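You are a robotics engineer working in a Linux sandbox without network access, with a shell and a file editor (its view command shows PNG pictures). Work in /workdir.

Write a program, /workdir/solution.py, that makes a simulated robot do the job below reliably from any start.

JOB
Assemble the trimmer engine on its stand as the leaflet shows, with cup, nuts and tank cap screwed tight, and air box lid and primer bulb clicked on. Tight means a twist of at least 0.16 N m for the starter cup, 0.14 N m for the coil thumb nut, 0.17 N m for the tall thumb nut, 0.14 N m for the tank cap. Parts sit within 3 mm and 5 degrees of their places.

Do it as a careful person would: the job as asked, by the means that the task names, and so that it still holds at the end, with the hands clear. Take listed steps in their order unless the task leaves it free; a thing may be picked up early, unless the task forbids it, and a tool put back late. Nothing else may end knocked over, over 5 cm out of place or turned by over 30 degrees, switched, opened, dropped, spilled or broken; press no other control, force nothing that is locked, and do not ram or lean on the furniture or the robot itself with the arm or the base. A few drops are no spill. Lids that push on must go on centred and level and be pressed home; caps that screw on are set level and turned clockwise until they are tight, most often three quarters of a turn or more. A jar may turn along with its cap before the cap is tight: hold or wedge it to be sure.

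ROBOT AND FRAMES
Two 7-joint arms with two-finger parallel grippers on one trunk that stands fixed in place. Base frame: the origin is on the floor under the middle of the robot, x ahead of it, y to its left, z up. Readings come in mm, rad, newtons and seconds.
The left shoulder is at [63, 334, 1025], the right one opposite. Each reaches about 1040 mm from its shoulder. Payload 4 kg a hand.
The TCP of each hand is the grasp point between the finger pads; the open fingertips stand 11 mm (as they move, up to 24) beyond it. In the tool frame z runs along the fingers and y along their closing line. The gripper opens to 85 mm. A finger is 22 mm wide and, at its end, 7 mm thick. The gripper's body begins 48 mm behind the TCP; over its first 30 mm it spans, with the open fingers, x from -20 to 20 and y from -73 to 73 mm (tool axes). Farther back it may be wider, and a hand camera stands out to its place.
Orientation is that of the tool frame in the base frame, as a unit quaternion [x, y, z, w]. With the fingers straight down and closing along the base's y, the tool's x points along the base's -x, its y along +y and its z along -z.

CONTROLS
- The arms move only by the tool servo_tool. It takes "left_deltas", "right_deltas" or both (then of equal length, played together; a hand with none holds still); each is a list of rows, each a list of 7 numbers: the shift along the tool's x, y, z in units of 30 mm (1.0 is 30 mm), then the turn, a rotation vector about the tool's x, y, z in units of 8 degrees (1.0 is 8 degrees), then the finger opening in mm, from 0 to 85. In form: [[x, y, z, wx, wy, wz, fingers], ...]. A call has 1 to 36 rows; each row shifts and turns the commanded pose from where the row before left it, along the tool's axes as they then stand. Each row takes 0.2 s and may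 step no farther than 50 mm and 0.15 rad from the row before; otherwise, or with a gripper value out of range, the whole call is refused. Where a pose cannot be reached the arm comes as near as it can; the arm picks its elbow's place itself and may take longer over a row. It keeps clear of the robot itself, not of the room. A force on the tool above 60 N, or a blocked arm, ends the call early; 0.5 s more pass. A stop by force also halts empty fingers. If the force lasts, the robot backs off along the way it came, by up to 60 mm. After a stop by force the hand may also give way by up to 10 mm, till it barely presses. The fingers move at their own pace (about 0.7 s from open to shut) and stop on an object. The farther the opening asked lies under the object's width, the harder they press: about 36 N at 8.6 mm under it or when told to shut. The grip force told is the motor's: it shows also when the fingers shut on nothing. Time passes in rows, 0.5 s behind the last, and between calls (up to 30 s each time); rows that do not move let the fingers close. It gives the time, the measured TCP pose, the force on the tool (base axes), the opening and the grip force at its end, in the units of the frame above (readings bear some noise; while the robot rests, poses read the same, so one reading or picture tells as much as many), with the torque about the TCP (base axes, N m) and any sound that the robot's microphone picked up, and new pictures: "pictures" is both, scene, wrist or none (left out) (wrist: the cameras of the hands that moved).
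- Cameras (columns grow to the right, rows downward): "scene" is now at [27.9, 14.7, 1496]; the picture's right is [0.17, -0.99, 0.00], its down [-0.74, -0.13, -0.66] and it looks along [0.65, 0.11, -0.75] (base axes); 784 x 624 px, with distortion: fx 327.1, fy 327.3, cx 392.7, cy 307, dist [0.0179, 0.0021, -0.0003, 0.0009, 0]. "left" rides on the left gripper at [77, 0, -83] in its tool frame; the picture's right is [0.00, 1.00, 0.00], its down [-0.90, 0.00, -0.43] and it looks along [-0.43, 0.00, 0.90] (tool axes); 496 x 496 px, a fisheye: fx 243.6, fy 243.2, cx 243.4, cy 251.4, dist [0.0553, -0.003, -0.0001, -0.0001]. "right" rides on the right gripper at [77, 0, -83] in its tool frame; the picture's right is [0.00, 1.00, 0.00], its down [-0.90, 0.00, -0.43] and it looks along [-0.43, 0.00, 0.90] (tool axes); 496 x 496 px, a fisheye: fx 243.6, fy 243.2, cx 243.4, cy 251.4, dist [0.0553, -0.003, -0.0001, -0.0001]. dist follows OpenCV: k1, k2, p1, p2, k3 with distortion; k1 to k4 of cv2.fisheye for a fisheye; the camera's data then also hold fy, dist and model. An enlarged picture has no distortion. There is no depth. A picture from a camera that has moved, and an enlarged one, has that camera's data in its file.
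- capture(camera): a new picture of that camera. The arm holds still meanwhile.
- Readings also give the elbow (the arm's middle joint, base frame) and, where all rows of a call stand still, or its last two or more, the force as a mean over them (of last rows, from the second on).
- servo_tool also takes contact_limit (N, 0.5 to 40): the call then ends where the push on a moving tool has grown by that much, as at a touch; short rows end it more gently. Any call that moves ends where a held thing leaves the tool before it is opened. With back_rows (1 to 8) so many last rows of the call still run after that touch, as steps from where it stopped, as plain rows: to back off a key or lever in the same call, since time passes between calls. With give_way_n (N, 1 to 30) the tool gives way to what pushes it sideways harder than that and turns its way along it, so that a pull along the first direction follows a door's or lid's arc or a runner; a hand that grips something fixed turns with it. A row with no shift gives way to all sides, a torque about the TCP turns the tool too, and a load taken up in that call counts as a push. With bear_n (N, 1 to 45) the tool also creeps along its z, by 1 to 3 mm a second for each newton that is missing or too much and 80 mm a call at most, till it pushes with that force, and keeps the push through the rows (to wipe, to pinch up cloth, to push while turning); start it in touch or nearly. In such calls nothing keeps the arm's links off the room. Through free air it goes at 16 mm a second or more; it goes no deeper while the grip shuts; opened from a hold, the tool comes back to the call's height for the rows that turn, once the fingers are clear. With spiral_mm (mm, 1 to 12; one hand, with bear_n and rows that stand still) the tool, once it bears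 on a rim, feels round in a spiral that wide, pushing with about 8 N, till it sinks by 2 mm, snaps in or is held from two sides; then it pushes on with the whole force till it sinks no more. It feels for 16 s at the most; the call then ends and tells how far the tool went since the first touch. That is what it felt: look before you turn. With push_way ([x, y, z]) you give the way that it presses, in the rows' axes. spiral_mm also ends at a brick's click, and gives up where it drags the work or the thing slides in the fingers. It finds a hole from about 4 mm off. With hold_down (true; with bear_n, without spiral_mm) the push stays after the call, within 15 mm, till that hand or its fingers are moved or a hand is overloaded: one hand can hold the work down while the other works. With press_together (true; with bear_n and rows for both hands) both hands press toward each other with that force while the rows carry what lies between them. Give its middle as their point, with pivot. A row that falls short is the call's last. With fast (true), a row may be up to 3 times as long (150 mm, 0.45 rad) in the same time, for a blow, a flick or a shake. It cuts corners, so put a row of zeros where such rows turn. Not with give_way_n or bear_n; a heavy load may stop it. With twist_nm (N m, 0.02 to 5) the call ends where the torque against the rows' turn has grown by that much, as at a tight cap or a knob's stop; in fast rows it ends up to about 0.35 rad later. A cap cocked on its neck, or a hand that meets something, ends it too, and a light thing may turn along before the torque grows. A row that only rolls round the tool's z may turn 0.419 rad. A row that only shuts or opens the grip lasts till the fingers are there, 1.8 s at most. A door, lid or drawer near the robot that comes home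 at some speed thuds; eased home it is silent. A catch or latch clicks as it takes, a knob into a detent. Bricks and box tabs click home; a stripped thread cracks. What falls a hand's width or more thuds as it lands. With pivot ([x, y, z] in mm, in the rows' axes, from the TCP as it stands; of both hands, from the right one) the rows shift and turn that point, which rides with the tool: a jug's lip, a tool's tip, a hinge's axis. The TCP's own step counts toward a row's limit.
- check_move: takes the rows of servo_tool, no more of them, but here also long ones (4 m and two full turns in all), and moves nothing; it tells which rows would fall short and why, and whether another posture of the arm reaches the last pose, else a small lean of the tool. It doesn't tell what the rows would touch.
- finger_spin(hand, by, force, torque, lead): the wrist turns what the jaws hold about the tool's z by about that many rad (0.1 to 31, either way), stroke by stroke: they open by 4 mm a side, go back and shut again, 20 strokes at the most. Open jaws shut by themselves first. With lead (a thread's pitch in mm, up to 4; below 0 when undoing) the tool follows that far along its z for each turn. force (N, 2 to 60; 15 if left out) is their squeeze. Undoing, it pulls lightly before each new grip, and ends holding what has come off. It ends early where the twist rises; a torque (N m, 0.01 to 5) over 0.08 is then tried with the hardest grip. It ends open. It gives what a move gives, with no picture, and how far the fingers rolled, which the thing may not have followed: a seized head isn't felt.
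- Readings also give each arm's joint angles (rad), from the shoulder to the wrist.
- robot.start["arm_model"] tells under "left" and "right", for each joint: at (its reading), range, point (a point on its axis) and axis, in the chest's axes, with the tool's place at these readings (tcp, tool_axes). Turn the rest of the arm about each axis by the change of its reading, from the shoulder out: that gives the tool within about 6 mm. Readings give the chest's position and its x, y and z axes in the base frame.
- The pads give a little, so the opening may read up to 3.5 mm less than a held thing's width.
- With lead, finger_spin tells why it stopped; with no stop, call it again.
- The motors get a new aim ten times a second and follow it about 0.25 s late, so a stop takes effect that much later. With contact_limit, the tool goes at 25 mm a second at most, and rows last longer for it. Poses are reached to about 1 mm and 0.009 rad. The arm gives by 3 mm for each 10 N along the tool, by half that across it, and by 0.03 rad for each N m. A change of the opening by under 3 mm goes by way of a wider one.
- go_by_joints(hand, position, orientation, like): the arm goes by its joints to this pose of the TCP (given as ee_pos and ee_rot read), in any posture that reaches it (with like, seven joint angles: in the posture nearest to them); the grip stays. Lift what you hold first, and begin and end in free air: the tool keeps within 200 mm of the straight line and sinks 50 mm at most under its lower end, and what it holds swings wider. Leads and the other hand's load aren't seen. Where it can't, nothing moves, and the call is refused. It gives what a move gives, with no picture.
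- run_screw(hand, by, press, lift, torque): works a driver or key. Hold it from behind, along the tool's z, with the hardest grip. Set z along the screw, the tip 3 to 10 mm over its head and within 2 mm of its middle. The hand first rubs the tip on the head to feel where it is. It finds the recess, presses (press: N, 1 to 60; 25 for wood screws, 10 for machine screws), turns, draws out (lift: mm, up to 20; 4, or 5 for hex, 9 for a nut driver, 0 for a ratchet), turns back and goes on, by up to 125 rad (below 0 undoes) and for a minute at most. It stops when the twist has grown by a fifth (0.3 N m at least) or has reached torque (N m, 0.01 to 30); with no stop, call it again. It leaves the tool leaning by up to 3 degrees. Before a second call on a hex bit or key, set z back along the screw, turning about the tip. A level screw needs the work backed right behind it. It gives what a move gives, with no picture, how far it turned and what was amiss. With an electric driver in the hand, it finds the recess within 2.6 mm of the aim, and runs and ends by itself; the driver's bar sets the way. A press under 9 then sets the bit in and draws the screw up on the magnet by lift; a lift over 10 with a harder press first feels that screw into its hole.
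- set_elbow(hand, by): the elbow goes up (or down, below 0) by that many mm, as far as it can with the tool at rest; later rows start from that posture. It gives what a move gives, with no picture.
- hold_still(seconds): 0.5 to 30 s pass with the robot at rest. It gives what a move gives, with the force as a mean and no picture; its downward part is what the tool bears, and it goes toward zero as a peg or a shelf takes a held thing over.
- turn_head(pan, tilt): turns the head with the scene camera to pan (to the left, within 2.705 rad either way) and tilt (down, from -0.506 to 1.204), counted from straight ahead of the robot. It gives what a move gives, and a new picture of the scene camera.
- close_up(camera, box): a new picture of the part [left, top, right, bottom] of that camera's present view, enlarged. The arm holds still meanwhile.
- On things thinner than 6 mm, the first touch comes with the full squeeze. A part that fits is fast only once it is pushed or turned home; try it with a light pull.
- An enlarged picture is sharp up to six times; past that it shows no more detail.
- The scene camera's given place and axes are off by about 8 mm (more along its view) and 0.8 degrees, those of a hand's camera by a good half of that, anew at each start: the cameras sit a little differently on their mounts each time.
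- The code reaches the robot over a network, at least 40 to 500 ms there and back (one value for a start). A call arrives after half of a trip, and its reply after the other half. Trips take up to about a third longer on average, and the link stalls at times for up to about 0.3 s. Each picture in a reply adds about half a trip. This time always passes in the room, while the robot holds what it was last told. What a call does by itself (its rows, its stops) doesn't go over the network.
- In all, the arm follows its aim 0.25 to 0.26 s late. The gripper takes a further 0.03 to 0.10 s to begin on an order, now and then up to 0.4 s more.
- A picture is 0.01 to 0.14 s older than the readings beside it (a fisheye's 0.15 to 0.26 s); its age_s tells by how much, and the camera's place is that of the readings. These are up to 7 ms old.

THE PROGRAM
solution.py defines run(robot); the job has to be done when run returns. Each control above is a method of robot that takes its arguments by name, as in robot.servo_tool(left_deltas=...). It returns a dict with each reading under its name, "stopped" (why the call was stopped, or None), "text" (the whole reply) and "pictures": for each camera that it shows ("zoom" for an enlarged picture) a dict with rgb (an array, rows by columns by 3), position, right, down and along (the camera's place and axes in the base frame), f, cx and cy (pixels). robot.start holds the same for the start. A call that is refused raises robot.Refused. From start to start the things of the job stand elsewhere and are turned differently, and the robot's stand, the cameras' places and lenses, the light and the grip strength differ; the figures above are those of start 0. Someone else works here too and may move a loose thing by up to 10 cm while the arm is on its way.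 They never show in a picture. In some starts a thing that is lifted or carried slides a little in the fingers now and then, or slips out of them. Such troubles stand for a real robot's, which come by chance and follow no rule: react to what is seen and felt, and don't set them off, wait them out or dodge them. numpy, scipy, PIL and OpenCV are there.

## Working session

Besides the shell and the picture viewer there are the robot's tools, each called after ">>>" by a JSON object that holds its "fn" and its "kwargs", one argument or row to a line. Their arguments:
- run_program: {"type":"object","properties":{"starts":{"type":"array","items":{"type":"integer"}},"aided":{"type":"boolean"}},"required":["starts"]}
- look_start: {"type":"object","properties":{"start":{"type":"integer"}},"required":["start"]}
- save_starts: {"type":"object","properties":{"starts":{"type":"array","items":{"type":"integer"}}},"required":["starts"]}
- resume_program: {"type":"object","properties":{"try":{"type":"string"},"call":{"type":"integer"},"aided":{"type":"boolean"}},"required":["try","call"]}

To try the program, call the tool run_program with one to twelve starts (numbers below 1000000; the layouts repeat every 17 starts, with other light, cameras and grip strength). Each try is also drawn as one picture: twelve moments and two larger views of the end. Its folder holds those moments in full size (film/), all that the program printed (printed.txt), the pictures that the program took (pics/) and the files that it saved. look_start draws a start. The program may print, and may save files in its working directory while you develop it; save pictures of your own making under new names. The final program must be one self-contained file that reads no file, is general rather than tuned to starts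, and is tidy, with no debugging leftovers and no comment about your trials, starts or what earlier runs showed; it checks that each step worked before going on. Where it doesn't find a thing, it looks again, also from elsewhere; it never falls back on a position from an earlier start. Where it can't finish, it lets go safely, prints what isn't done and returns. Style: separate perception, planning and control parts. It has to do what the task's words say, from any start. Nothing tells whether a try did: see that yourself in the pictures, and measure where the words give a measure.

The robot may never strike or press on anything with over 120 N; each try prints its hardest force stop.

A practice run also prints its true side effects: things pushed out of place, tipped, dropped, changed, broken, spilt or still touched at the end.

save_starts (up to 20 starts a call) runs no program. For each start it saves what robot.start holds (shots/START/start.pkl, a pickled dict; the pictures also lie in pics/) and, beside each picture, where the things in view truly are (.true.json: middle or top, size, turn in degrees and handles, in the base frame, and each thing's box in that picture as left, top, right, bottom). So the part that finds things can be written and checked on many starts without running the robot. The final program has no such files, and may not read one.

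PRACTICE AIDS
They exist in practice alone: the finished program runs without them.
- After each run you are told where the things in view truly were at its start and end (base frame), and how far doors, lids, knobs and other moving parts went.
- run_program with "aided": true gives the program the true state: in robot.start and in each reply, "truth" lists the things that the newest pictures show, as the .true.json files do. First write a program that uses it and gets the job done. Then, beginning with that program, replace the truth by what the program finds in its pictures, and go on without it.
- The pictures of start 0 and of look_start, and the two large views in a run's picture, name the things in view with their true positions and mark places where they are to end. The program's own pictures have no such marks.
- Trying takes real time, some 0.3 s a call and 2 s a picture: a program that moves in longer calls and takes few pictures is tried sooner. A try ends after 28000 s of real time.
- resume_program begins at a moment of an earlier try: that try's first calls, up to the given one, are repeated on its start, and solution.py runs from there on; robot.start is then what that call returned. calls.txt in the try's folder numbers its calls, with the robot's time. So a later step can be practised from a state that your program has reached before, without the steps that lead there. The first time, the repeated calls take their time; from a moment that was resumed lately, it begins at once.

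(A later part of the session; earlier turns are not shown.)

```bash
cd /workdir/dev/src && cat g_arm.py h_work.py
```

```text
# ======================================================================
# Control: moving the arms and taking pictures
# ======================================================================

class Trouble(Exception):
    """Something did not work; the step may be tried again."""


def order(robot, control, **arguments):
    """Calls one of the robot's controls."""
    try:
        return getattr(robot, control)(**arguments)
    except robot.Refused as refusal:
        raise Trouble(f'{control} was refused: {refusal}') from refusal


def camera_pose(picture):
    axes = np.array([picture['right'], picture['down'], picture['along']], float).T
    return frame(picture['position'], Rotation.from_matrix(axes).as_matrix())


def lens_pixels(lens, points):
    """Pixels of points, given in the camera's frame, in its full picture."""
    radius = np.maximum(np.hypot(points[:, 0], points[:, 1]), 1e-6)
    if lens.get('model') == 'fisheye':
        angle = np.arctan2(radius, points[:, 2])
        bent = angle * (1 + lens['dist'][0] * angle ** 2 + lens['dist'][1] * angle ** 4)
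    else:
        slope = radius / np.maximum(points[:, 2], 1e-3)
        bent = slope * (1 + lens['dist'][0] * slope ** 2)
    return (lens['cx'], lens['cy']) + lens['f'] * points[:, :2] * (bent / radius)[:, None]


def enlarge(robot, camera, lens, target, radius):
    """An enlarged picture of a ball round a target that is given in the camera's frame."""
    size = np.array(lens['rgb'].shape[1::-1])
    middle = lens_pixels(lens, target[None])[0]
    half = max(lens['f'] * math.atan2(radius, np.linalg.norm(target)), size[1] / 12) * size / size[1]
    half = np.minimum(half, size / 2)
    middle = np.clip(middle, half, size - half)
    box = [int(edge) for edge in (*(middle - half), *(middle + half))]
    return order(robot, 'close_up', camera=camera, box=box)['pictures']['zoom']


class Head:
    """The scene camera."""

    def __init__(self, robot):
        self.robot, self.lens = robot, robot.start['pictures']['scene']
        self.correction = np.eye(4)

    def turn(self, pan, tilt):
        self.lens = order(self.robot, 'turn_head', pan=pan, tilt=min(tilt, 1.2))['pictures']['scene']

    def face(self, target):
        way = np.asarray(target) - self.lens['position']
        self.turn(math.atan2(way[1], way[0]), math.atan2(-way[2], math.hypot(way[0], way[1])))

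    def look_ahead(self):
        return self.look(apply(camera_pose(self.lens), (0, 0, 1000)), 530)

    def look(self, target, radius):
        local = apply(inverse(camera_pose(self.lens) @ self.correction), target)
        picture = enlarge(self.robot, 'scene', self.lens, local, radius)
        return View(picture, camera_pose(picture) @ self.correction)


class Arm:
    """One arm with its gripper and its camera."""

    def __init__(self, robot, side):
        self.robot, self.side, self.clicks = robot, side, 0
        self.read(robot.start)
        joints = robot.start['arm_model'][side]['point']
        self.reach = Reach(np.add(robot.start['chest position'], (*joints[0][:2], joints[1][2])))
        self.lens = robot.start['pictures'][side]
        self.lens_offset = frame((self.pose @ CAMERA_MOUNT)[:3, 3] - self.lens['position'])
        self.mount = CAMERA_MOUNT
        self.opening = WIDEST

    def read(self, reply):
        side = self.side
        self.reply = reply
        self.pose = frame(reply[f'{side}_ee_pos'], Rotation.from_quat(reply[f'{side}_ee_rot']).as_matrix())
        self.gap = reply[f'{side}_finger_gap']
        self.joints = np.array(reply[f'{side}_joint angles'], float)
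        self.force = np.array(reply.get(f'{side}_mean force', reply[f'{side}_wrist_force']), float)
        self.clicks += any(word in reply.get('text', '').partition('heard:')[2] for word in ('snap', 'click'))

    @property
    def position(self):
        return self.pose[:3, 3]

    def rows(self, poses, stride=45.0):
        """Rows of servo_tool that lead through poses from where the hand is."""
        rows, here = [], self.pose
        for pose in poses:
            way = untwist(inverse(here) @ pose)
            count = math.ceil(max(np.linalg.norm(way[:3]) / stride, np.linalg.norm(way[3:]) / 8, 1e-6))
            for k in range(count):
                back = Rotation.from_rotvec(-np.radians(way[3:]) * k / count)
                rows.append([*(back.apply(way[:3]) / count / 30), *(way[3:] / count / 8), self.opening])
            here = pose
        return [[float(value) for value in row] for row in rows]

    def still(self, count):
        return [[0.0] * 6 + [float(self.opening)]] * count

    def play(self, rows, **options):
        """Runs rows; gives why they were stopped, or None."""
        for begin in range(0, len(rows), 36):
            options[f'{self.side}_deltas'] = rows[begin:begin + 36]
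            self.read(order(self.robot, 'servo_tool', pictures='none', **options))
            if self.reply['stopped']:
                break
        return self.reply['stopped']

    def follow(self, poses, stride=45.0, rest=4, **options):
        return self.play(self.rows(poses, stride) + self.still(rest), **options)

    def home_in(self, pose, within=0.6, tries=3):
        """Goes to a nearby pose and corrects the small error with which moves end."""
        for _ in range(tries):
            miss = untwist(inverse(pose) @ self.pose)
            if np.linalg.norm((self.position - pose[:3, 3])[:2]) < within and np.abs(miss).max() < 1.5:
                break
            askew = np.abs(miss[3:]).max() > 0.7
            self.follow([pose if askew else frame(pose[:3, 3], self.pose[:3, :3])], 12, rest=3)

    def down(self):
        """The way down in the tool's axes."""
        return (-self.pose[2, :3]).tolist()

    def set_opening(self, opening):
        self.opening = float(np.clip(opening, 0, WIDEST))
        self.play(self.still(3))

    def swing_to(self, pose):
        """Goes to a pose by the joints, into the plain posture with the elbow up."""
        sign = -1 if self.side == 'left' else 1
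        shoulder, elbow, wrist = self.reach.bends(pose)
        like = (sign * self.reach.bearing(pose[:3, 3]), shoulder, 0, elbow, 0, wrist, sign * self.reach.roll(pose))
        try:
            self.read(order(self.robot, 'go_by_joints', hand=self.side, like=np.radians(like).tolist(),
                            position=pose[:3, 3].tolist(),
                            orientation=Rotation.from_matrix(pose[:3, :3]).as_quat().tolist()))
        except Trouble:
            self.follow([self.reach.eased(between) for between in self.reach.between(self.pose, pose)])

    @property
    def contorted(self):
        """Whether the shoulder or the wrist has flipped toward its stops."""
        return self.joints[[1, 5]].min() < 0 or np.abs(self.joints[[0, 2, 4]]).max() > 2.0

    def raise_elbow(self):
        if abs(self.reach.swivel(self.pose, np.array(self.reply[f'{self.side}_elbow']))) > 20:
            self.read(order(self.robot, 'set_elbow', hand=self.side, by=300))

    def look(self, target, radius):
        """An enlarged view of a ball round a target; it also brings the hand's pose up to date."""
        local = apply(inverse(self.pose @ self.mount), target)
        picture = enlarge(self.robot, self.side, self.lens, local, radius)
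        self.pose = self.lens_offset @ camera_pose(picture) @ inverse(CAMERA_MOUNT)
        return View(picture, self.pose @ self.mount, [(fingers_shape(round(self.gap)), self.pose)])


# ======================================================================
# Control: getting about the bench and keeping track of the things there
# ======================================================================

@dataclass(eq=False)
class Part:
    """A part of the kit: its step, its pose (None: not known), the point where it was last, the points where
    taking it up has failed, whether it is screwed tight or clicked on, and whether its step is done."""
    step: Step
    pose: np.ndarray = None
    last_seen: np.ndarray = None
    misses: tuple = ()
    fast: bool = False
    done: bool = False

    @property
    def kind(self):
        return self.step.kind

    def misses_at(self, pose):
        middle = apply(pose, self.kind.shape.middle)
        return sum(np.linalg.norm(middle - miss) < 8 for miss in self.misses)

    def forget(self):
        if self.pose is not None:
            self.pose, self.last_seen = None, apply(self.pose, self.kind.shape.middle)


class Workplace:
    """The robot at its bench: what it knows of the things there, and how it gets about."""

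    def __init__(self, robot):
        self.head = Head(robot)
        self.arms = {side: Arm(robot, side) for side in ('left', 'right')}
        self.reaches = {side: arm.reach for side, arm in self.arms.items()}
        self.parts = [Part(step) for step in STEPS]
        self.stand = self.leaflet = None
        self.places, self.memories, self.lookouts = [], [], []

    @property
    def level(self):
        return self.stand[2, 3]

    def seat(self, part):
        return self.stand @ shift(*part.step.seat)

    def things(self, without=()):
        """Shapes and poses of all that is known to stand on the bench."""
        things = [(STAND, self.stand), (LEAFLET, self.leaflet)]
        things += [(part.kind.shape, part.pose) for part in self.parts if part not in without]
        return [thing for thing in things if thing[1] is not None]

    def crowding(self, part):
        """The loose parts that lie close by a part."""
        middle = apply(part.pose, [part.kind.shape.middle])
        return [other for other in self.parts if other is not part and not other.done and other.pose is not None
                and other.kind.shape.distance(apply(inverse(other.pose), middle))[0] < part.kind.shape.size + 20]

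    def relief(self, without=()):
        return Relief(self.things(without), self.stand)

    @staticmethod
    def rest_pose(arm):
        outward = np.sign(arm.reach.shoulder[1])
        return hand_pose(arm.reach.shoulder + (370, outward * 290, -65), outward * 40, 10)

    def travel(self, arm, pose, load=None):
        """Takes a hand to a pose over whatever is in the way: high when empty, low with a load."""
        relief, hand = self.relief(), [HAND_BODY.cloud, fingers_shape(round(arm.gap)).cloud]
        if load is None:
            far = np.linalg.norm((pose[:3, 3] - arm.position)[:2]) > 60
            path = plan_path(arm.reach, relief, [arm.pose, *arm.reach.between(arm.pose, pose, 36)],
                             np.vstack([*hand, fingers_shape(round(arm.opening)).cloud]), self.level + 110 * far)
        else:
            line = carrying_line(arm.reach, relief, arm.pose, pose, load, self.places)
            path = plan_path(arm.reach, relief, line, np.vstack([*hand, load]))
        swing = abs(arm.reach.side_lean(pose) - arm.reach.side_lean(arm.pose))
        for leg in np.array_split(path, min(1 + int(swing / 25), len(path))):
            stopped = arm.follow(leg, 48)
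            note('travelled', len(leg), arm.position - leg[-1][:3, 3], arm.joints, round(arm.reply[arm.side + '_elbow'][1]), tail(arm))
            if stopped or np.linalg.norm(arm.position - leg[-1][:3, 3]) > 12:
                raise Trouble(f'the {arm.side} arm did not get there ({stopped or "out of reach"})')
            arm.raise_elbow()

    def park(self, arm):
        rest = self.rest_pose(arm)
        if self.stand is not None and np.linalg.norm(arm.position - rest[:3, 3]) > 30:
            self.travel(arm, rest)
        if arm.contorted:
            arm.swing_to(rest)

    def make_way_for(self, arm):
        for other in self.arms.values():
            if other is not arm:
                self.park(other)

    def get_ready(self):
        """Clears the view, finds the stand, the leaflet and the parts, and calibrates the cameras on the stand."""
        for arm in self.arms.values():
            arm.swing_to(self.rest_pose(arm))
        wide, seen = self.look_for_stand()
        self.stand, self.leaflet = seen, find_leaflet(wide, seen)
        close = self.head.look(apply(seen, STAND.middle), 240)
        stands = [self.calibrate(arm) for arm in self.arms.values()]
        self.stand = stands[0] @ twist(untwist(inverse(stands[0]) @ stands[1]) / 2)
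        self.head.correction = calibrate_head(close, seen, self.stand)
        wide.pose = wide.pose @ self.head.correction
        self.leaflet = find_leaflet(wide, self.stand)
        self.remember(self.survey())
        for _, _, memory in self.lookouts:
            memory.things = self.things()
        seen = [part.pose[:3, 3] for part in self.parts if part.pose is not None]
        self.places = bench_places([*seen, *apply(self.stand, STAND.hulls[0])], self.level)
        for part in self.parts:
            if part.pose is None:
                with suppress(Trouble):
                    self.find_again(part)

    def look_for_stand(self):
        """Turns the head until it sees the stand; gives a wide view centred on that, and the stand's pose."""
        for tilt, pan in product((0.82, 0.6, 1.05), (0.0, 0.4, -0.4, 0.8, -0.8)):
            self.head.turn(pan, tilt)
            stand = find_stand(self.head.look_ahead())
            if stand is not None:
                self.head.face(apply(stand, (0, 0, 40)))
                wide = self.head.look_ahead()
                stand = find_stand(wide)
                if stand is not None:
                    return wide, stand
        raise Trouble('the stand is not to be seen')

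    def look_at_stand(self, arm, pose):
        self.make_way_for(arm)
        arm.opening = WIDEST
        self.travel(arm, pose)
        arm.play(arm.still(2))
        return arm.look(apply(self.stand, (30, 0, 50)), 175)

    def calibrate(self, arm):
        """Looks at the stand from four sides, the farthest first, and gets its pose better with each look.
        Corrects the hand's camera and gives that pose."""
        guess = self.stand
        for farther in (0, 30, 15):
            self.stand, poses, views = guess, [], []
            for aside, tilt, distance in ((0, 24, 270), (-55, 44, 260), (0, 30, 225), (55, 44, 260)):
                target = apply(self.stand, (30, 0, 50))
                facing = arm.reach.bearing(target) + aside
                poses.append(arm.reach.eased(viewing_pose(target, facing, tilt, distance + farther)))
                views.append(self.look_at_stand(arm, poses[-1]))
                error, self.stand = calibrate_hand(views, guess)
                note('   stand', self.stand[:3, 3])
            for view in views:
                view.pose = view.pose @ error
            note('calibrated', arm.side, untwist(error), self.stand[:3, 3], heading(self.stand), min(edge_support(view, STAND, self.stand) for view in views))
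            if min(edge_support(view, STAND, self.stand) for view in views) > 0.5:
                arm.mount = arm.mount @ error
                self.lookouts += [(arm, pose, Memory(view, [])) for pose, view in zip(poses, views)]
                return self.stand
        raise Trouble(f'the {arm.side} camera does not make out the stand')

    def overview(self):
        """Views of the whole bench by the scene camera."""
        self.make_way_for(None)
        return [self.head.look(apply(self.stand, (-10, y, 10)), 235) for y in (-320, 0, 320)]

    def remember(self, views):
        self.memories = [Memory(view, self.things()) for view in views]

    def survey(self, without=()):
        """Checks that the loose parts are where they were, and looks on the bench for those that are not.
        Gives the views that it took."""
        views = self.overview()
        missing = [part for part in self.parts if not part.done and part not in without
                   and (part.pose is None or not still_there(views, part.kind, part.pose, self.things([part])))]
        found = find_parts(views, [part.kind for part in missing], self.level, self.things(without=missing))
        note('survey', [(part.kind.name, None if pose is None else pose[:3, 3].round().tolist()) for part, pose in zip(missing, found) if pose is None or len(missing) < 10])
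        for part, pose in zip(missing, found):
            if pose is not None:
                part.pose = pose
        return [view.bare() for view in views]

    def look_round(self, spot, radius, distance):
        """Views of a ball round a spot from three sides."""
        side, poses = plan_looks(self.reaches, self.relief(), spot, distance)
        arm, views = self.arms[side], []
        self.make_way_for(arm)
        arm.opening = WIDEST
        for pose in poses:
            self.travel(arm, pose)
            views.append(arm.look(spot, radius))
        return views

    def on_leaflet(self, point, size):
        """Whether something of a size, seen at a point, can only be one of the leaflet's pictures."""
        if self.leaflet is None:
            return False
        x, y, z = apply(inverse(self.leaflet), point)
        return abs(y) < 225 and (x > 3 or x > -30 and z > 2 * size)

    def spots_to_try(self, part, changes):
        """Points where a part may be: where something new shows, where it was last, then what ever wider
        looks turn up. What these show to be new is added to `changes`."""
        kind, relief, seat = part.kind, self.relief().undercut, apply(self.seat(part), part.kind.shape.middle)

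        def spots_in(views):
            return likely_spots(views, kind, relief, self.things(), (STAND, LEAFLET))[:4]

        overview = [change.view for change in changes]
        if part.last_seen is not None and np.linalg.norm((part.last_seen - seat)[:2]) < 20:
            yield seat
        yield from new_spots(changes, kind, relief)[:6]
        if part.last_seen is not None:
            under = np.array([*part.last_seen[:2], relief.heights(part.last_seen[None])[0] + 8])
            yield under
            for arm, pose, memory in self.lookouts:
                if relief.rise(apply(pose, fingers_shape(WIDEST).cloud), 12) < -15:
                    changes.append(Change(memory, self.look_at_stand(arm, pose), self.level, self.things()))
            yield from new_spots(changes[len(overview):], kind, relief)[:12]
            yield from spots_in(self.look_round(under, 150, 280))
        yield from spots_in(overview)
        for y, x in product((0, -260, 260, -480, 480), (110, -90)):
            yield from spots_in(self.look_round(apply(self.stand, (x, y, 20)), 180, 300))

    def examine(self, part, spot, changes):
        """Looks closely at a spot; gives how surely the part lies there, and its pose."""
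        kind, seat, known = part.kind, self.seat(part), self.things()
        if self.on_leaflet(spot, kind.shape.size):
            return 0.0, None
        views = self.look_round(spot, 1.3 * kind.shape.size + 26, 190 + kind.shape.size)
        on_pin = [shift(z=z) @ seat for z in np.arange(0, part.step.entry, 4)]
        support, pose = fit_lying(views, kind, spot, self.relief().undercut, known,
                                  on_pin if np.linalg.norm((spot - seat[:3, 3])[:2]) < 30 else ())
        dump('fit', views=views, spot=spot, kind=kind.name, known=known, pose=pose)
        if pose is None or self.on_leaflet(apply(pose, kind.shape.middle), kind.shape.size):
            return 0.0, None
        twins = [other.pose for other in self.parts if other.kind is kind and other.pose is not None]
        if any(np.linalg.norm((pose - twin)[:3, 3]) < kind.shape.size for twin in twins):
            return 0.0, None
        news = max(change.share(kind.shape, pose) for change in changes)
        note('tried', spot.round(), support, 'exp', exposure(views, kind.shape, pose, known), 'news', news, apply(pose, kind.shape.middle), round(lean(pose)))
        return support * exposure(views, kind.shape, pose, known) + 0.2 * news - 0.08 * part.misses_at(pose), pose

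    def find_again(self, part):
        """Looks for a part that has been moved, has fallen or sits in doubt, and takes its pose.

        The smaller it is, the better a fit has to be; the longer the search takes, the less.
        """
        size, views = part.kind.shape.size, self.survey(without=[part])
        changes = [Change(memory, view, self.level, self.things()) for memory, view in zip(self.memories, views)]
        best, sure = (0.0, None), 0.66 + 1.8 / size
        for count, spot in enumerate(distinct(self.spots_to_try(part, changes), 4 + 0.6 * size)):
            with suppress(Trouble):
                best = max(best, self.examine(part, spot, changes), key=first)
            if best[0] > sure - min(0.015 * count, 0.12):
                break
        if best[0] < sure - 0.2:
            raise Trouble(f'the {part.kind.name} is not to be seen')
        part.pose = best[1]
```

```bash
cd /workdir/dev && cat t5.py; cat x8.py; cat harness.py | head -60; awk 'length>120' ../solution.py; python3 unused.py; grep -nE "note\(|dump\(|state\(|open\(|truth" ../solution.py
```

```text
from survey import *
import time,sys
from multiprocessing import Pool
lay=pickle.load(open('layouts.pkl','rb'))
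R={'left':S.Reach((60,330,1025)),'right':S.Reach((60,-330,1025))}
i=int(sys.argv[1]); kind=S.STEPS[i].kind
lf,P=lay[3]; places=[S.apply(p,x.kind.shape.middle*(1,1,0)) for p,x in zip(P,S.STEPS)]
P=[TRUE_STAND@S.shift(*x.seat) if j<i else p for j,(x,p) in enumerate(zip(S.STEPS,P))]
things=[(S.STAND,TRUE_STAND),(S.LEAFLET,lf)]+[(x.kind.shape,p) for j,(x,p) in enumerate(zip(S.STEPS,P)) if j!=i]
rel=S.Relief(things,TRUE_STAND); bp=S.bench_places([*places,*S.apply(TRUE_STAND,S.STAND.hulls[0])],740)
def job(a):
    x,y,r,yaw=a; pose=S.flat(x,y,747.5,yaw)@kind.rests[r]; s=''; t0=time.time()
    if S.intrusion(kind.shape,pose,things,740)>0: return '%s inside'%(a,)
    for n in range(5):
        if S.plan_placing(S.STEPS[i],pose,TRUE_STAND@S.shift(*S.STEPS[i].seat),rel,R): s+='PLACE'; break
        if S.plan_righting(kind,pose,bp,rel,R): s+='CARRY'; break
        p=S.plan_pushing(kind,pose,bp,rel,R)
        if p is None: s+='NONE'; break
        h=pose@p.grasp
        s+='%s t%d f%d %s>%s '%(p.side[0],S.tilt_of(h),S.facing_of(h),'top' if S.apply(h,S.fingers_shape(0).skin)[:,2].min()>S.apply(pose,kind.shape.skin)[:,2].max()-1.5 else 'side',S.apply(p.goal,kind.shape.middle)[:2].round().astype(int)); pose=p.goal
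    return '%s %.0fs %s'%(a,time.time()-t0,s)
jobs=eval(sys.argv[2])
with Pool(2) as p:
    for l in p.imap(job,jobs): print(l,flush=True)
import os,re,resource
FULL=()
_start=int(re.findall(r'start(\d+)',os.getcwd()+' start0')[0]); _rng=np.random.default_rng(_start)
if _start not in FULL:
    _armed=[False]; _crashes=[]
    _carry=Carrying.carry
    def _dropping_carry(self,pose):
        if not (_armed[0] and isinstance(self,Placing)): return _carry(self,pose)
        _armed[0]=False; arm=self.arm; pl=self.place; load=apply(self.hold,self.shape.cloud); rel=pl.relief()
        line=carrying_line(arm.reach,rel,arm.pose,pose@inverse(self.hold),load,pl.places)
        path=plan_path(arm.reach,rel,line,np.vstack([HAND_BODY.cloud,fingers_shape(round(arm.gap)).cloud,load]))
        n=min(len(path),int(_rng.integers(6,13)) if _rng.random()<0.65 else int(len(path)*(0.3+0.7*_rng.random()))); rows=arm.rows(path[:n+3],48)
        for r in rows[-3:]: r[6]=min(85.,self.width+14)
        arm.play(rows)
        note('DROP',self.part.kind.name,'%d/%d'%(n,len(path)),(path[min(n,len(path)-1)]@self.hold)[:3,3].round())
        arm.play(arm.still(4))
        raise Trouble('dropped')
    Carrying.carry=_dropping_carry
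    def _skip(self): self.part.fast=True; self.part.pose=self.plan.goal
    Screwing.work=Pressing.work=_skip
    _find=Workplace.find_again
    def _logged_find(self,part):
        t0=_time.time(); note('FIND',part.kind.name); _find(self,part)
        note('FOUND',apply(part.pose,part.kind.shape.middle).round(),round(lean(part.pose)),'%.0fs'%(_time.time()-t0))
    Workplace.find_again=_logged_find
    NEEDS={1:[0],4:[2,3],5:[4],6:[4],9:[8],12:[10,11],13:[12],15:[14],16:[15],17:[15]}
    def _now(place): return max(a.reply['time_s'] for a in place.arms.values())
    def assemble(place):
        place.get_ready(); ok={}
        for k,part in enumerate(place.parts):
            ok[k]=False
            if _now(place)>2300: break
            if not all(ok[j] for j in NEEDS.get(k,[])): continue
            _armed[0]=True; t0=_now(place); _limit[0]=t0+600
            try: _complete(place,part); ok[k]=True
            except Exception as e:
                note('GAVE UP',part.kind.name,e if isinstance(e,(Trouble,TimeoutError)) else traceback.format_exc())
                if not isinstance(e,(Trouble,TimeoutError)):
                    _crashes.append(1)
                    if len(_crashes)>1: return
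                for arm in place.arms.values():
                    arm.set_opening(arm.gap+10); arm.follow([shift(z=50)@arm.pose])
            _limit[0]=1e9
            note('RESULT',k,part.kind.name,ok[k],round(_now(place)-t0),'s','rss',resource.getrusage(0).ru_maxrss//1024); part.done=True
            print(k,'ok' if ok[k] else 'FAILED',end='; ')
            with suppress(Trouble): place.remember(place.survey())
    _limit=[1e9]; _lr=Workplace.look_round
    def _limited(self,*a):
        if _now(self)>_limit[0]: raise TimeoutError('too long')
        return _lr(self,*a)
    Workplace.look_round=_limited
    _print=print
    def print(*a,**k):
        if k or 'Not done' in str(a[0]): _print(*a,**k)


# ---- dev harness ----
import pickle, copyreg, traceback, time as _time
np.set_printoptions(suppress=True, precision=2, linewidth=200)
def fmt(a):
    if isinstance(a,(float,np.floating)): return '%.2f'%a
    if isinstance(a,np.ndarray): return '['+' '.join('%.2f'%v if abs(v)<1 else '%.1f'%v for v in a.ravel())+']'
    return str(a)
def note(*a):
    line='%d: '%Spy.count+' '.join(fmt(x) for x in a)
    open('notes.txt','a').write(line+'\n')
class Spy:
    count=0; robot=None; pics=0; truth=None
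    def __getattr__(self,name):
        if name.startswith('__'): raise AttributeError(name)
        f=getattr(Spy.robot,name)
        if not callable(f) or isinstance(f,type): return f
        def call(**k):
            r=f(**k); Spy.count+=1
            if r.get('truth'): Spy.truth=r['truth']
            brief={a:(('%d rows'%len(b)) if a.endswith('deltas') else b) for a,b in k.items() if a not in('pictures',)}
            open('calls.log','a').write('#%d %s %s\n%s\n'%(Spy.count,name,brief,r.get('text','')))
            return r
        return call
def _ids():
    g=globals(); d={id(v):k for k,v in g.items() if (isinstance(v,type) and v.__module__==Spy.__module__) or isinstance(v,(Kind,Shape))}
    d.update({id(s):'STEPS[%d]'%i for i,s in enumerate(STEPS)}); d.update({id(s.kind.shape):'STEPS[%d].kind.shape'%i for i,s in enumerate(STEPS)}); return d
def save_state(name,obj):
    ids=_ids()
    class P(pickle.Pickler):
        def persistent_id(self,o): return 'Spy()' if isinstance(o,Spy) else None
        def reducer_override(self,o):
            if id(o) in ids: return (eval,('__import__("builtins")._G.get(%r) or eval(%r,__import__("builtins")._G)'%(ids[id(o)],ids[id(o)]),))
            return NotImplemented
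    with open(f'state_{name}.pkl','wb') as f: P(f).dump((Spy.count,obj))
    note('== state',name,'call',Spy.count)
def load_state(run,name):
    import glob,builtins
    builtins._G=globals()
    d=glob.glob(f'/workdir/runs/{run}')[0]
    class U(pickle.Unpickler):
        def persistent_load(self,p): return Spy()
    Spy.count,obj=U(open(f'{d}/state_{name}.pkl','rb')).load(); return obj
_look=Arm.look
def _logged_look(self,target,radius):
    v=_look(self,target,radius)
    pickle.dump(dict(rgb=v.rgb,f=v.focal,cx=v.centre[0],cy=v.centre[1],pose=v.pose,tool=self.pose,gap=self.gap),open('v%03d.pkl'%Spy.count,'wb'))
    return v
Arm.look=_logged_look
def tail(arm):
    t=arm.reply['text'].split('head pan, tilt')[-1].split('\n',1)
    return t[1][:200].replace('the commanded pose now lies on the row','').replace('\n',' | ') if len(t)>1 else ''
def state(h,name):
    note(name,'at',untwist(inverse(h.plan.goal)@h.carried),'F',h.arm.force,'M',np.array(h.arm.reply[h.arm.side+'_moment'],float),h.arm.gap,tail(h.arm))
_names={id(v):k for k,v in list(globals().items()) if isinstance(v,Shape)}
_names.update({id(s.kind.shape):s.kind.name for s in STEPS})
def _pack(v):
    return dict(rgb=v.rgb,f=v.focal,cx=v.centre[0],cy=v.centre[1],pose=v.pose,screens=[(round(2*(sh.slabs[0].pose[1,3]-3.5)),p) for sh,p in v.screens])
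def _truth():
unused global-ish ['numpy', '_']
spots {'known'}
undefined []
```

```bash
cd /workdir/dev/src && sed -n 1,40p a_geometry.py; sed -n 120,234p b_models.py
```

```text
import math
from contextlib import suppress
from dataclasses import dataclass, replace
from functools import cached_property, lru_cache
from itertools import islice, product, takewhile
from operator import attrgetter, itemgetter

import cv2
import numpy as np
from scipy.spatial import ConvexHull
from scipy.spatial.transform import Rotation

# ======================================================================
# Geometry: poses are 4x4 matrices, lengths are in mm, angles in degrees
# ======================================================================

UP = np.array([0.0, 0.0, 1.0])
first = itemgetter(0)


def frame(position=(0, 0, 0), rotation=None):
    pose = np.eye(4)
    pose[:3, 3] = position
    if rotation is not None:
        pose[:3, :3] = rotation
    return pose


def shift(x=0.0, y=0.0, z=0.0):
    return frame((x, y, z))


def turn(axis, degrees):
    pose, sine, cosine = np.eye(4), math.sin(math.radians(degrees)), math.cos(math.radians(degrees))
    a, b = {'x': (1, 2), 'y': (2, 0), 'z': (0, 1)}[axis]
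    pose[a, a], pose[a, b], pose[b, a], pose[b, b] = cosine, -sine, sine, cosine
    return pose


def twist(six):
    rod(35, 0, 16.3, soft=(0.5, 0.5)), bore(28.9, 5.7, 16.3, edges='t'), bore(9.9, 0, 5.6), spacing=1.5),
    GOLD, 0, (Grip(35, 3, 16),))
SPACER = Kind('coil spacer', Shape(
    rod(14, 0, 10, soft=(0.3, 0.3)), bore(5.7, 0, 10), spacing=1.2),
    WHITE, 0, (Grip(14, 1.5, 10, aside=-2), Grip(14, 1.5, 10, aside=5, cost=6)), reversible=True)
COIL = Kind('ignition coil', Shape(
    Slab(17.9, 69.4, 4, 0, 8.6, soft=(0.3, 0.3)),
    Slab(33, 21.6, 3, 0, 19.3, at=(5.1, 0), soft=(2, 2)), mark(29, 17.6, 1, 19.3, at=(5.1, 0)),
    *pair(lambda s: Slab(20, 8.4, 0.1, 0, 8.6, at=(-9, s * 16.5))),
    *pair(lambda s: bore(6.5, 0, 8.6, at=(0, s * 26))), spacing=2),
    SLATE, 360, (Grip(21.6, 10, 18, 0, (3, 0)), Grip(69.4, 1.5, 8.6, 0, aside=-3, cost=40)))
COIL_NUT = Kind('coil thumb nut', thumb_nut(12.6, 12.8, 19.3, 22, 6.3), BRASS, 0,
                (Grip(19.6, 12, 22, aside=-2), Grip(12.6, cost=20)))
BULB = Kind('primer bulb', Shape(
    rod(20.9, 0, 9, soft=(0.5, 0.5)), rod(19.8, 1, 20.1, soft=(0, 9.85), edges='ts'), spacing=1.5),
    TEAL, 0, (Grip(21, 1.5, 9),))
FILTER = Kind('air filter', Shape(
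    Slab(54, 42, 3, 0, 17.9, soft=(0.6, 0.6)), mark(47.2, 35.2, 0.3, 17.9)),
    ORANGE, 180, (Grip(42, 9.5, 18, 0), Grip(54, 9.5, 18, 90, cost=6)), reversible=True)
LID = Kind('air box lid', Shape(
    Slab(67.6, 55.5, 9, 0, 20.2, soft=(0.5, 2.5)), *[mark(2.8, 33.8, 1, 20.2, at=(7 * k, 0)) for k in range(-3, 4)],
    Slab(62.4, 50.4, 6.4, 0, 5, hole=True, edges='b'), Slab(56.5, 44.5, 3.5, 4.9, 17.5, hole=True, edges='tb')),
    GREY, 180, (Grip(55.5, 6, 18, 0), Grip(67.6, 6, 18, 90, cost=6)))
MOUNT = Kind('tank mount', Shape(
    rod(20.9, 0, 7.5, soft=(0.5, 0.5)), rod(11.9, 1, 19.2, soft=(0, 1.5), edges='ts'), bore(6.8, 0, 19.2),
    spacing=1.5), BLACK, 0, (Grip(12, 8.5, 18), Grip(21, 1.5, 7.5, aside=-4, cost=40)))
TANK = Kind('fuel tank', Shape(
    Slab(81.3, 55.3, 10, 0, 51.1, soft=(3, 5.4)), rod(30.5, 50, 66, soft=(0, 0.8), edges='s'),
    bore(24.8, 46, 66, edges='t'), Slab(129.7, 22, 11, 0, 5.3, soft=(0.3, 0.3)),
    *pair(lambda s: bore(13.1, 0, 5.3, at=(s * 54, 0)))),
    CREAM, 180, (Grip(55.3, 22, 46, 0), Grip(31, 53, 66, cost=6),
                 *[Grip(81.3, heading=90, at=(0, y), cost=80) for y in (0, 17, -17)]))
CAP = Kind('tank cap', Shape(rod(40.6, 0, 18.5, soft=(0.5, 2)), bore(33.5, 0, 15, edges='b'), spacing=1.5),
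           YELLOW, 0, (Grip(41, 4, 17),))
COVER = Kind('fan cover', Shape(
    rod(105.7, 0, 52.9, soft=(0.3, 1.5)), Slab(93.7, 87.7, 12, 0, 52.9, at=(46.85, 0), soft=(0.3, 1.5)),
    rod(54.2, 52, 62.4, soft=(0, 0.8), edges='ts'), bore(44.1, 0, 62.4, edges='t'),
    Slab(17.9, 145.6, 8.95, 48.4, 52.9, soft=(0.3, 1)), *pair(lambda s: bore(7.2, 48.4, 52.9, at=(0, s * 64))),
    *[mark(3, 55.6, 1.4, 52.9, at=(59.8 + 8 * k, 0)) for k in range(4)],
    bore(100, 0, 48, edges='b'), Slab(88, 82, 9, 0, 48, at=(46.85, 0), hole=True, edges='b'), spacing=3.5),
    BLUE, 360, (Grip(54, 54, 62), *pair(lambda s: Grip(2.9, heading=0, at=(55, s * 42.4), cost=80))))
STARTER = Kind('pull starter', Shape(
    rod(83.6, 0, 18.4, soft=(0.5, 4)), rod(49, 5, 31.7, soft=(0, 2), edges='s'), mark(45, 45, 22.5, 31.7),
    Slab(18.8, 146.6, 9.4, 0, 6, soft=(0.3, 0.3)), *pair(lambda s: bore(7.2, 0, 6, at=(0, s * 64))),
    bore(56, 0, 10, edges=''), rod(13.2, -24.2, 24.2, at=(-61.9, 0, 11.6), pose=turn('x', 90), soft=(0.6, 0.6)),
    rod(10.2, -58, -40, at=(0, 0, 11.6), pose=turn('y', 90), edges='s'), spacing=3),
    BEIGE, 360, (Grip(49, 20.5, 30), Grip(48.4, heading=0, at=(-61.9, 0), cost=80)))
TALL_NUT = Kind('tall thumb nut', thumb_nut(13.4, 16.2, 23.6, 24.8, 6.5), BLACK, 0,
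                (Grip(23.6, 9, 25, aside=-2), Grip(23.6, 13, 25, aside=-3, cost=6), Grip(13.4, cost=20)))


@dataclass(frozen=True)
class Thread:
    """The pitch of a thread and the twist (N m) at which it is tight."""
    pitch: float
    tight: float


@dataclass(frozen=True, eq=False)
class Step:
    """A part and its seat on the stand. It meets its pin `entry` above the seat, and slides down
    to `rest` above it; from there it is screwed on its `thread`, or pressed until it `clicks`."""
    kind: Kind
    seat: tuple
    entry: float
    rest: float = 0.0
    thread: Thread = None
    clicks: bool = False


STEPS = (
    Step(FLYWHEEL, (0, 0, 62.9), 41.5),
    Step(CUP, (0, 0, 92), 13, 4.2, Thread(1.25, 0.16)),
    *pair(lambda s: Step(SPACER, (62, s * 26, 60), 32.3)),
    Step(COIL, (62, 0, 70), 22.3),
    *pair(lambda s: Step(COIL_NUT, (62, s * 26, 78.2), 14, 4.8, Thread(0.8, 0.14))),
    Step(BULB, (-4, -116, 46), 7, 1, clicks=True),
    Step(FILTER, (66, -116, 46.2), 8),
    Step(LID, (66, -116, 49.2), 15, 1, clicks=True),
    *pair(lambda s: Step(MOUNT, (20 + s * 54, 121.7, 20), 15.8)),
    Step(TANK, (20, 121.7, 27.5), 11.7),
    Step(CAP, (20, 121.7, 79.3), 14.2, 6.7, Thread(3, 0.14)),
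    Step(COVER, (0, 0, 60), 48),
    Step(STARTER, (0, 0, 113), 17.5),
    *pair(lambda s: Step(TALL_NUT, (0, s * 64, 119), 11.5, 6, Thread(1.0, 0.17))),
)


# The hand, in the tool's frame.
CAMERA_MOUNT = shift(77, 0, -83) @ turn('y', -25.5) @ turn('z', 90)
WIDEST = 85.0
PAD_HALF_WIDTH = 11.0
FINGER_OUTLINE = ((0, 0), (11, 0), (11, 12), (11, 24), (14, 36))  # half width, distance from the tip


def fingertip(gap):
    """How far the fingertips stand beyond the TCP: they swing forward as they close."""
    return math.sqrt(57.5 ** 2 - (gap / 2 - 5.6) ** 2) - 33.1


@lru_cache(maxsize=None)
def fingers_shape(gap):
    tip, half = fingertip(gap), gap / 2
    knuckle = 58 + gap / 5.5
    return Shape(
        *pair(lambda s: Slab(22, 7, 0.5, tip - 38, tip, at=(0, s * (half + 3.5)), edges='')),
        *pair(lambda s: Slab(20, 13, 0.5, tip - 40, tip - 16, at=(0, s * (half + 6.5)), edges='')),
        *pair(lambda s: Slab(28, 24, 2, tip - 56, tip - 36, at=(0, s * (half + 12)), edges='')),
        *pair(lambda s: Slab(38, 36, 2, tip - 70, tip - 50, at=(0, s * (half + 16)), edges='')),
        Slab(40, 2 * knuckle, 3, -80, min(tip - 62, -48), edges=''))


HAND_BODY = Shape(
    Slab(76, 130, 20, -150, -78, edges=''), rod(100, -330, -150, edges=''),
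    Slab(50, 50, 5, -125, -72, at=(80, 0), edges=''), Slab(50, 100, 10, -200, -140, at=(60, 0), edges=''))
```

```bash
cd /workdir/dev && grep -n -B1 -A22 "def spots(" src/d_finding.py; cat unused.py | head -40
```

```text
144-
145:    def spots(self, kind, count, known):
146-        """Merits and places of spots that have edges and a part's colour over about its size."""
147-        free = ~self.view.silhouette([*known, *self.view.screens], grow=2, floor=self.level + 0.6 * kind.shape.height)
148-        return self.peaks(likeness(self.shades, kind.colour) * self.near_edges(3, free) * free, kind, count, 0.06)
149-
150-    def quality(self, kind, pose, known):
151-        """How well the edges and the colour at a pose agree with a part, from 0 to 1."""
152-        view, shape = self.view, kind.shape
153-        inside = view.silhouette([(shape, pose)])
154-        if inside.sum() < 20:
155-            return 0.0
156-        shown = view.shows(view.project(apply(pose, shape.skin))).mean() * exposure([view], shape, pose, known)
157-        colour = np.percentile(likeness(self.shades[inside], kind.colour), 75)
158-        return shown * edge_support(view, shape, pose, known) * min(1.0, 2 * colour)
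159-
160-    def examine(self, kind, spot, known):
161-        """The quality and pose of the best fit of a part near a spot."""
162-        guesses = [flat(*spot[:2], self.level, yaw) @ shift(*-kind.shape.middle[:2])
163-                   for yaw in np.arange(0, kind.period or 1, 7.5)]
164-        poses = [fit_pose([self.view], kind.shape, guess, (4, 4, 0, 0, 0, 6 * bool(kind.period)),
165-                          (4, 2.5, 1.5, 1, 1), screens=known)
166-                 for guess in match_edges(self.view, kind.shape, guesses, 4 + 0.5 * kind.shape.size, keep=3)]
167-        return max(((self.quality(kind, pose, known), pose) for pose in poses), key=first, default=(0.0, None))
--
191-
192:    def spots(self, kind, count, known=()):
193-        """Merits and places of spots that are new and have edges, the more so with a part's colour."""
194-        edges, colour = self.near_edges(2 + 0.15 * kind.shape.size), likeness(self.shades, kind.colour)
195-        return self.peaks(self.news * edges * (0.3 + 0.7 * colour), kind, count, 0.03)
196-
197-    def share(self, shape, pose):
198-        """How much of a shape's place in the picture is new."""
199-        inside = self.view.silhouette([(shape, pose)])
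200-        return float(self.news[inside].mean()) if inside.sum() > 20 else 0.0
201-
202-
203-def overlap(one, other):
204-    """Whether two shapes at their poses run into each other."""
205-    apart = np.linalg.norm(apply(one[1], one[0].middle) - apply(other[1], other[0].middle))
206-    if apart > one[0].size + other[0].size:
207-        return False
208-    return apart < min(one[0].size, other[0].size) or any(
209-        a.distance(apply(inverse(at) @ pose, b.skin * 0.8 + b.middle * 0.2)).min() < -1.0
210-        for (a, at), (b, pose) in ((one, other), (other, one)))
211-
212-
213-def best_first(fits):
214-    """The sure fits as they come, then the fair ones by their quality."""
import ast,re,collections
s=open('/workdir/solution.py').read(); t=ast.parse(s)
defs=collections.Counter(); uses=collections.Counter()
for n in ast.walk(t):
    if isinstance(n,(ast.FunctionDef,ast.ClassDef)): defs[n.name]+=1
    elif isinstance(n,ast.Name):
        (defs if isinstance(n.ctx,ast.Store) else uses)[n.id]+=1
    elif isinstance(n,ast.Attribute):
        (defs if isinstance(n.ctx,ast.Store) else uses)[n.attr]+=1
    elif isinstance(n,ast.alias): defs[n.name]+=1
    elif isinstance(n,ast.keyword) and n.arg: uses[n.arg]+=0
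print('unused global-ish',[d for d in defs if not uses[d] and not d.startswith('__')])
for f in ast.walk(t):
    if isinstance(f,ast.FunctionDef):
        st={n.id for n in ast.walk(f) if isinstance(n,ast.Name) and isinstance(n.ctx,ast.Store)}|{a.arg for a in f.args.args}
        ld={n.id for n in ast.walk(f) if isinstance(n,ast.Name) and isinstance(n.ctx,ast.Load)}
        if st-ld-{'_','self'}: print(f.name,st-ld-{'_','self'})
import builtins
names={n.id for n in ast.walk(t) if isinstance(n,ast.Name) and isinstance(n.ctx,ast.Load)}
args={a.arg for n in ast.walk(t) if isinstance(n,ast.arguments) for a in n.args+n.kwonlyargs+[x for x in (n.vararg,n.kwarg) if x]}
print('undefined',[n for n in names if not defs[n] and n not in args and not hasattr(builtins,n) and n not in('np','trouble','refusal')])
```

```bash
cd /workdir/dev && time timeout 500 python3 t5.py 2 "[(x,y,0,0) for x,y in ((640,40),(640,160),(700,30),(760,40),(800,100),(800,170),(740,170),(620,100))]"
```

```text
(640, 40, 0, 0) 0s PLACE
(640, 160, 0, 0) 0s PLACE
(700, 30, 0, 0) 12s l t46 f19 side>[710  36] l t44 f46 side>[716  34] NONE
(760, 40, 0, 0) 5s NONE
(800, 100, 0, 0) inside
(800, 170, 0, 0) 2s l t11 f-12 top>[817 234] PLACE
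(740, 170, 0, 0) inside
(620, 100, 0, 0) 0s PLACE
real	0m12.933s
user	0m19.365s
sys	0m0.861s
```

```bash
cd /workdir/dev && head -20 survey.py; cat build.py
```

```text
import pickle,glob,json,numpy as np,cv2
def lib():
    ns={}
    src=''.join(open(f).read() for f in sorted(glob.glob('/workdir/dev/src/*.py')))
    import os; open('/tmp/sol_%d'%os.getpid(),'w').write(src); os.replace('/tmp/sol_%d'%os.getpid(),'/tmp/sol_lib.py')
    import importlib,sys
    sys.path.insert(0,'/tmp'); import sol_lib; return sol_lib
def log(s):
    d=[p for p in glob.glob(f'/workdir/runs/01[012]_start{s}')][0]
    return pickle.load(open(d+'/log.pkl','rb'))
def truth(s):
    f=glob.glob(f'/workdir/shots/{s}/pics/*scene.true.json')[0]
    return json.load(open(f))
def grid(imgs,out,cols,w=None):
    if w: imgs=[cv2.resize(i,(w,int(i.shape[0]*w/i.shape[1])),interpolation=cv2.INTER_AREA) for i in imgs]
    H=max(i.shape[0] for i in imgs);W=max(i.shape[1] for i in imgs)
    rows=(len(imgs)+cols-1)//cols; o=np.zeros((rows*H,cols*W,3),np.uint8)
    for k,i in enumerate(imgs): o[k//cols*H:k//cols*H+i.shape[0],k%cols*W:k%cols*W+i.shape[1]]=i
    cv2.imwrite(out,o[...,::-1])
np.set_printoptions(suppress=True,precision=2,linewidth=170)
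import sys,glob,re
src=''.join(open(f).read() for f in sorted(glob.glob('/workdir/dev/src/*.py')))
if len(sys.argv)==1:
    src=''.join(l for l in src.splitlines(True) if not re.match(r'\s*(note|state|dump)\(',l))
for t in sys.argv[1:]: src+='\n\n'+open('/workdir/dev/'+t).read()
compile(src,'solution.py','exec')
open('/workdir/solution.py','w').write(src)
```

```bash
cd /workdir/dev && sed -i "s#glob.glob('/workdir/dev/src/\*.py')#glob.glob('/workdir/dev/%s/*.py'%__import__('os').environ.get('SRC','src'))#" survey.py && J="[(x,y,0,0) for x,y in ((700,30),(760,40),(780,30),(800,40),(680,40),(660,170),(700,175),(780,175),(810,60),(815,130),(730,20),(720,-10))]"; for s in src_v32 src; do echo == $s; rm -rf /tmp/__pycache__; SRC=$s timeout 280 python3 t5.py 2 "$J"; done
```

```text
== src_v32
(700, 30, 0, 0) 11s l t46 f19 side>[710  36] l t44 f46 side>[716  34] NONE
(760, 40, 0, 0) 4s NONE
(780, 30, 0, 0) 4s NONE
(800, 40, 0, 0) 3s NONE
(680, 40, 0, 0) 4s l t36 f49 top>[623   7] PLACE
(660, 170, 0, 0) 0s PLACE
(700, 175, 0, 0) inside
(780, 175, 0, 0) inside
(810, 60, 0, 0) 3s NONE
(815, 130, 0, 0) inside
(730, 20, 0, 0) 6s NONE
(720, -10, 0, 0) 6s NONE
== src
(700, 30, 0, 0) 12s l t46 f19 side>[710  36] l t44 f46 side>[716  34] NONE
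(760, 40, 0, 0) 5s NONE
(780, 30, 0, 0) 5s NONE
(800, 40, 0, 0) 3s NONE
(680, 40, 0, 0) 4s l t36 f49 top>[623   7] PLACE
(660, 170, 0, 0) 0s PLACE
(700, 175, 0, 0) inside
(780, 175, 0, 0) inside
(810, 60, 0, 0) 4s NONE
(815, 130, 0, 0) inside
(730, 20, 0, 0) 6s NONE
(720, -10, 0, 0) 6s NONE
```

```bash
cd /workdir/dev && python3 build.py && cp ../solution.py solution_034.py && rm -rf src_v34 && cp -r src src_v34 && md5sum ../solution.py
```

```text
234ace7cf1f3dab0afbfbf64b2ae4e40  ../solution.py
```

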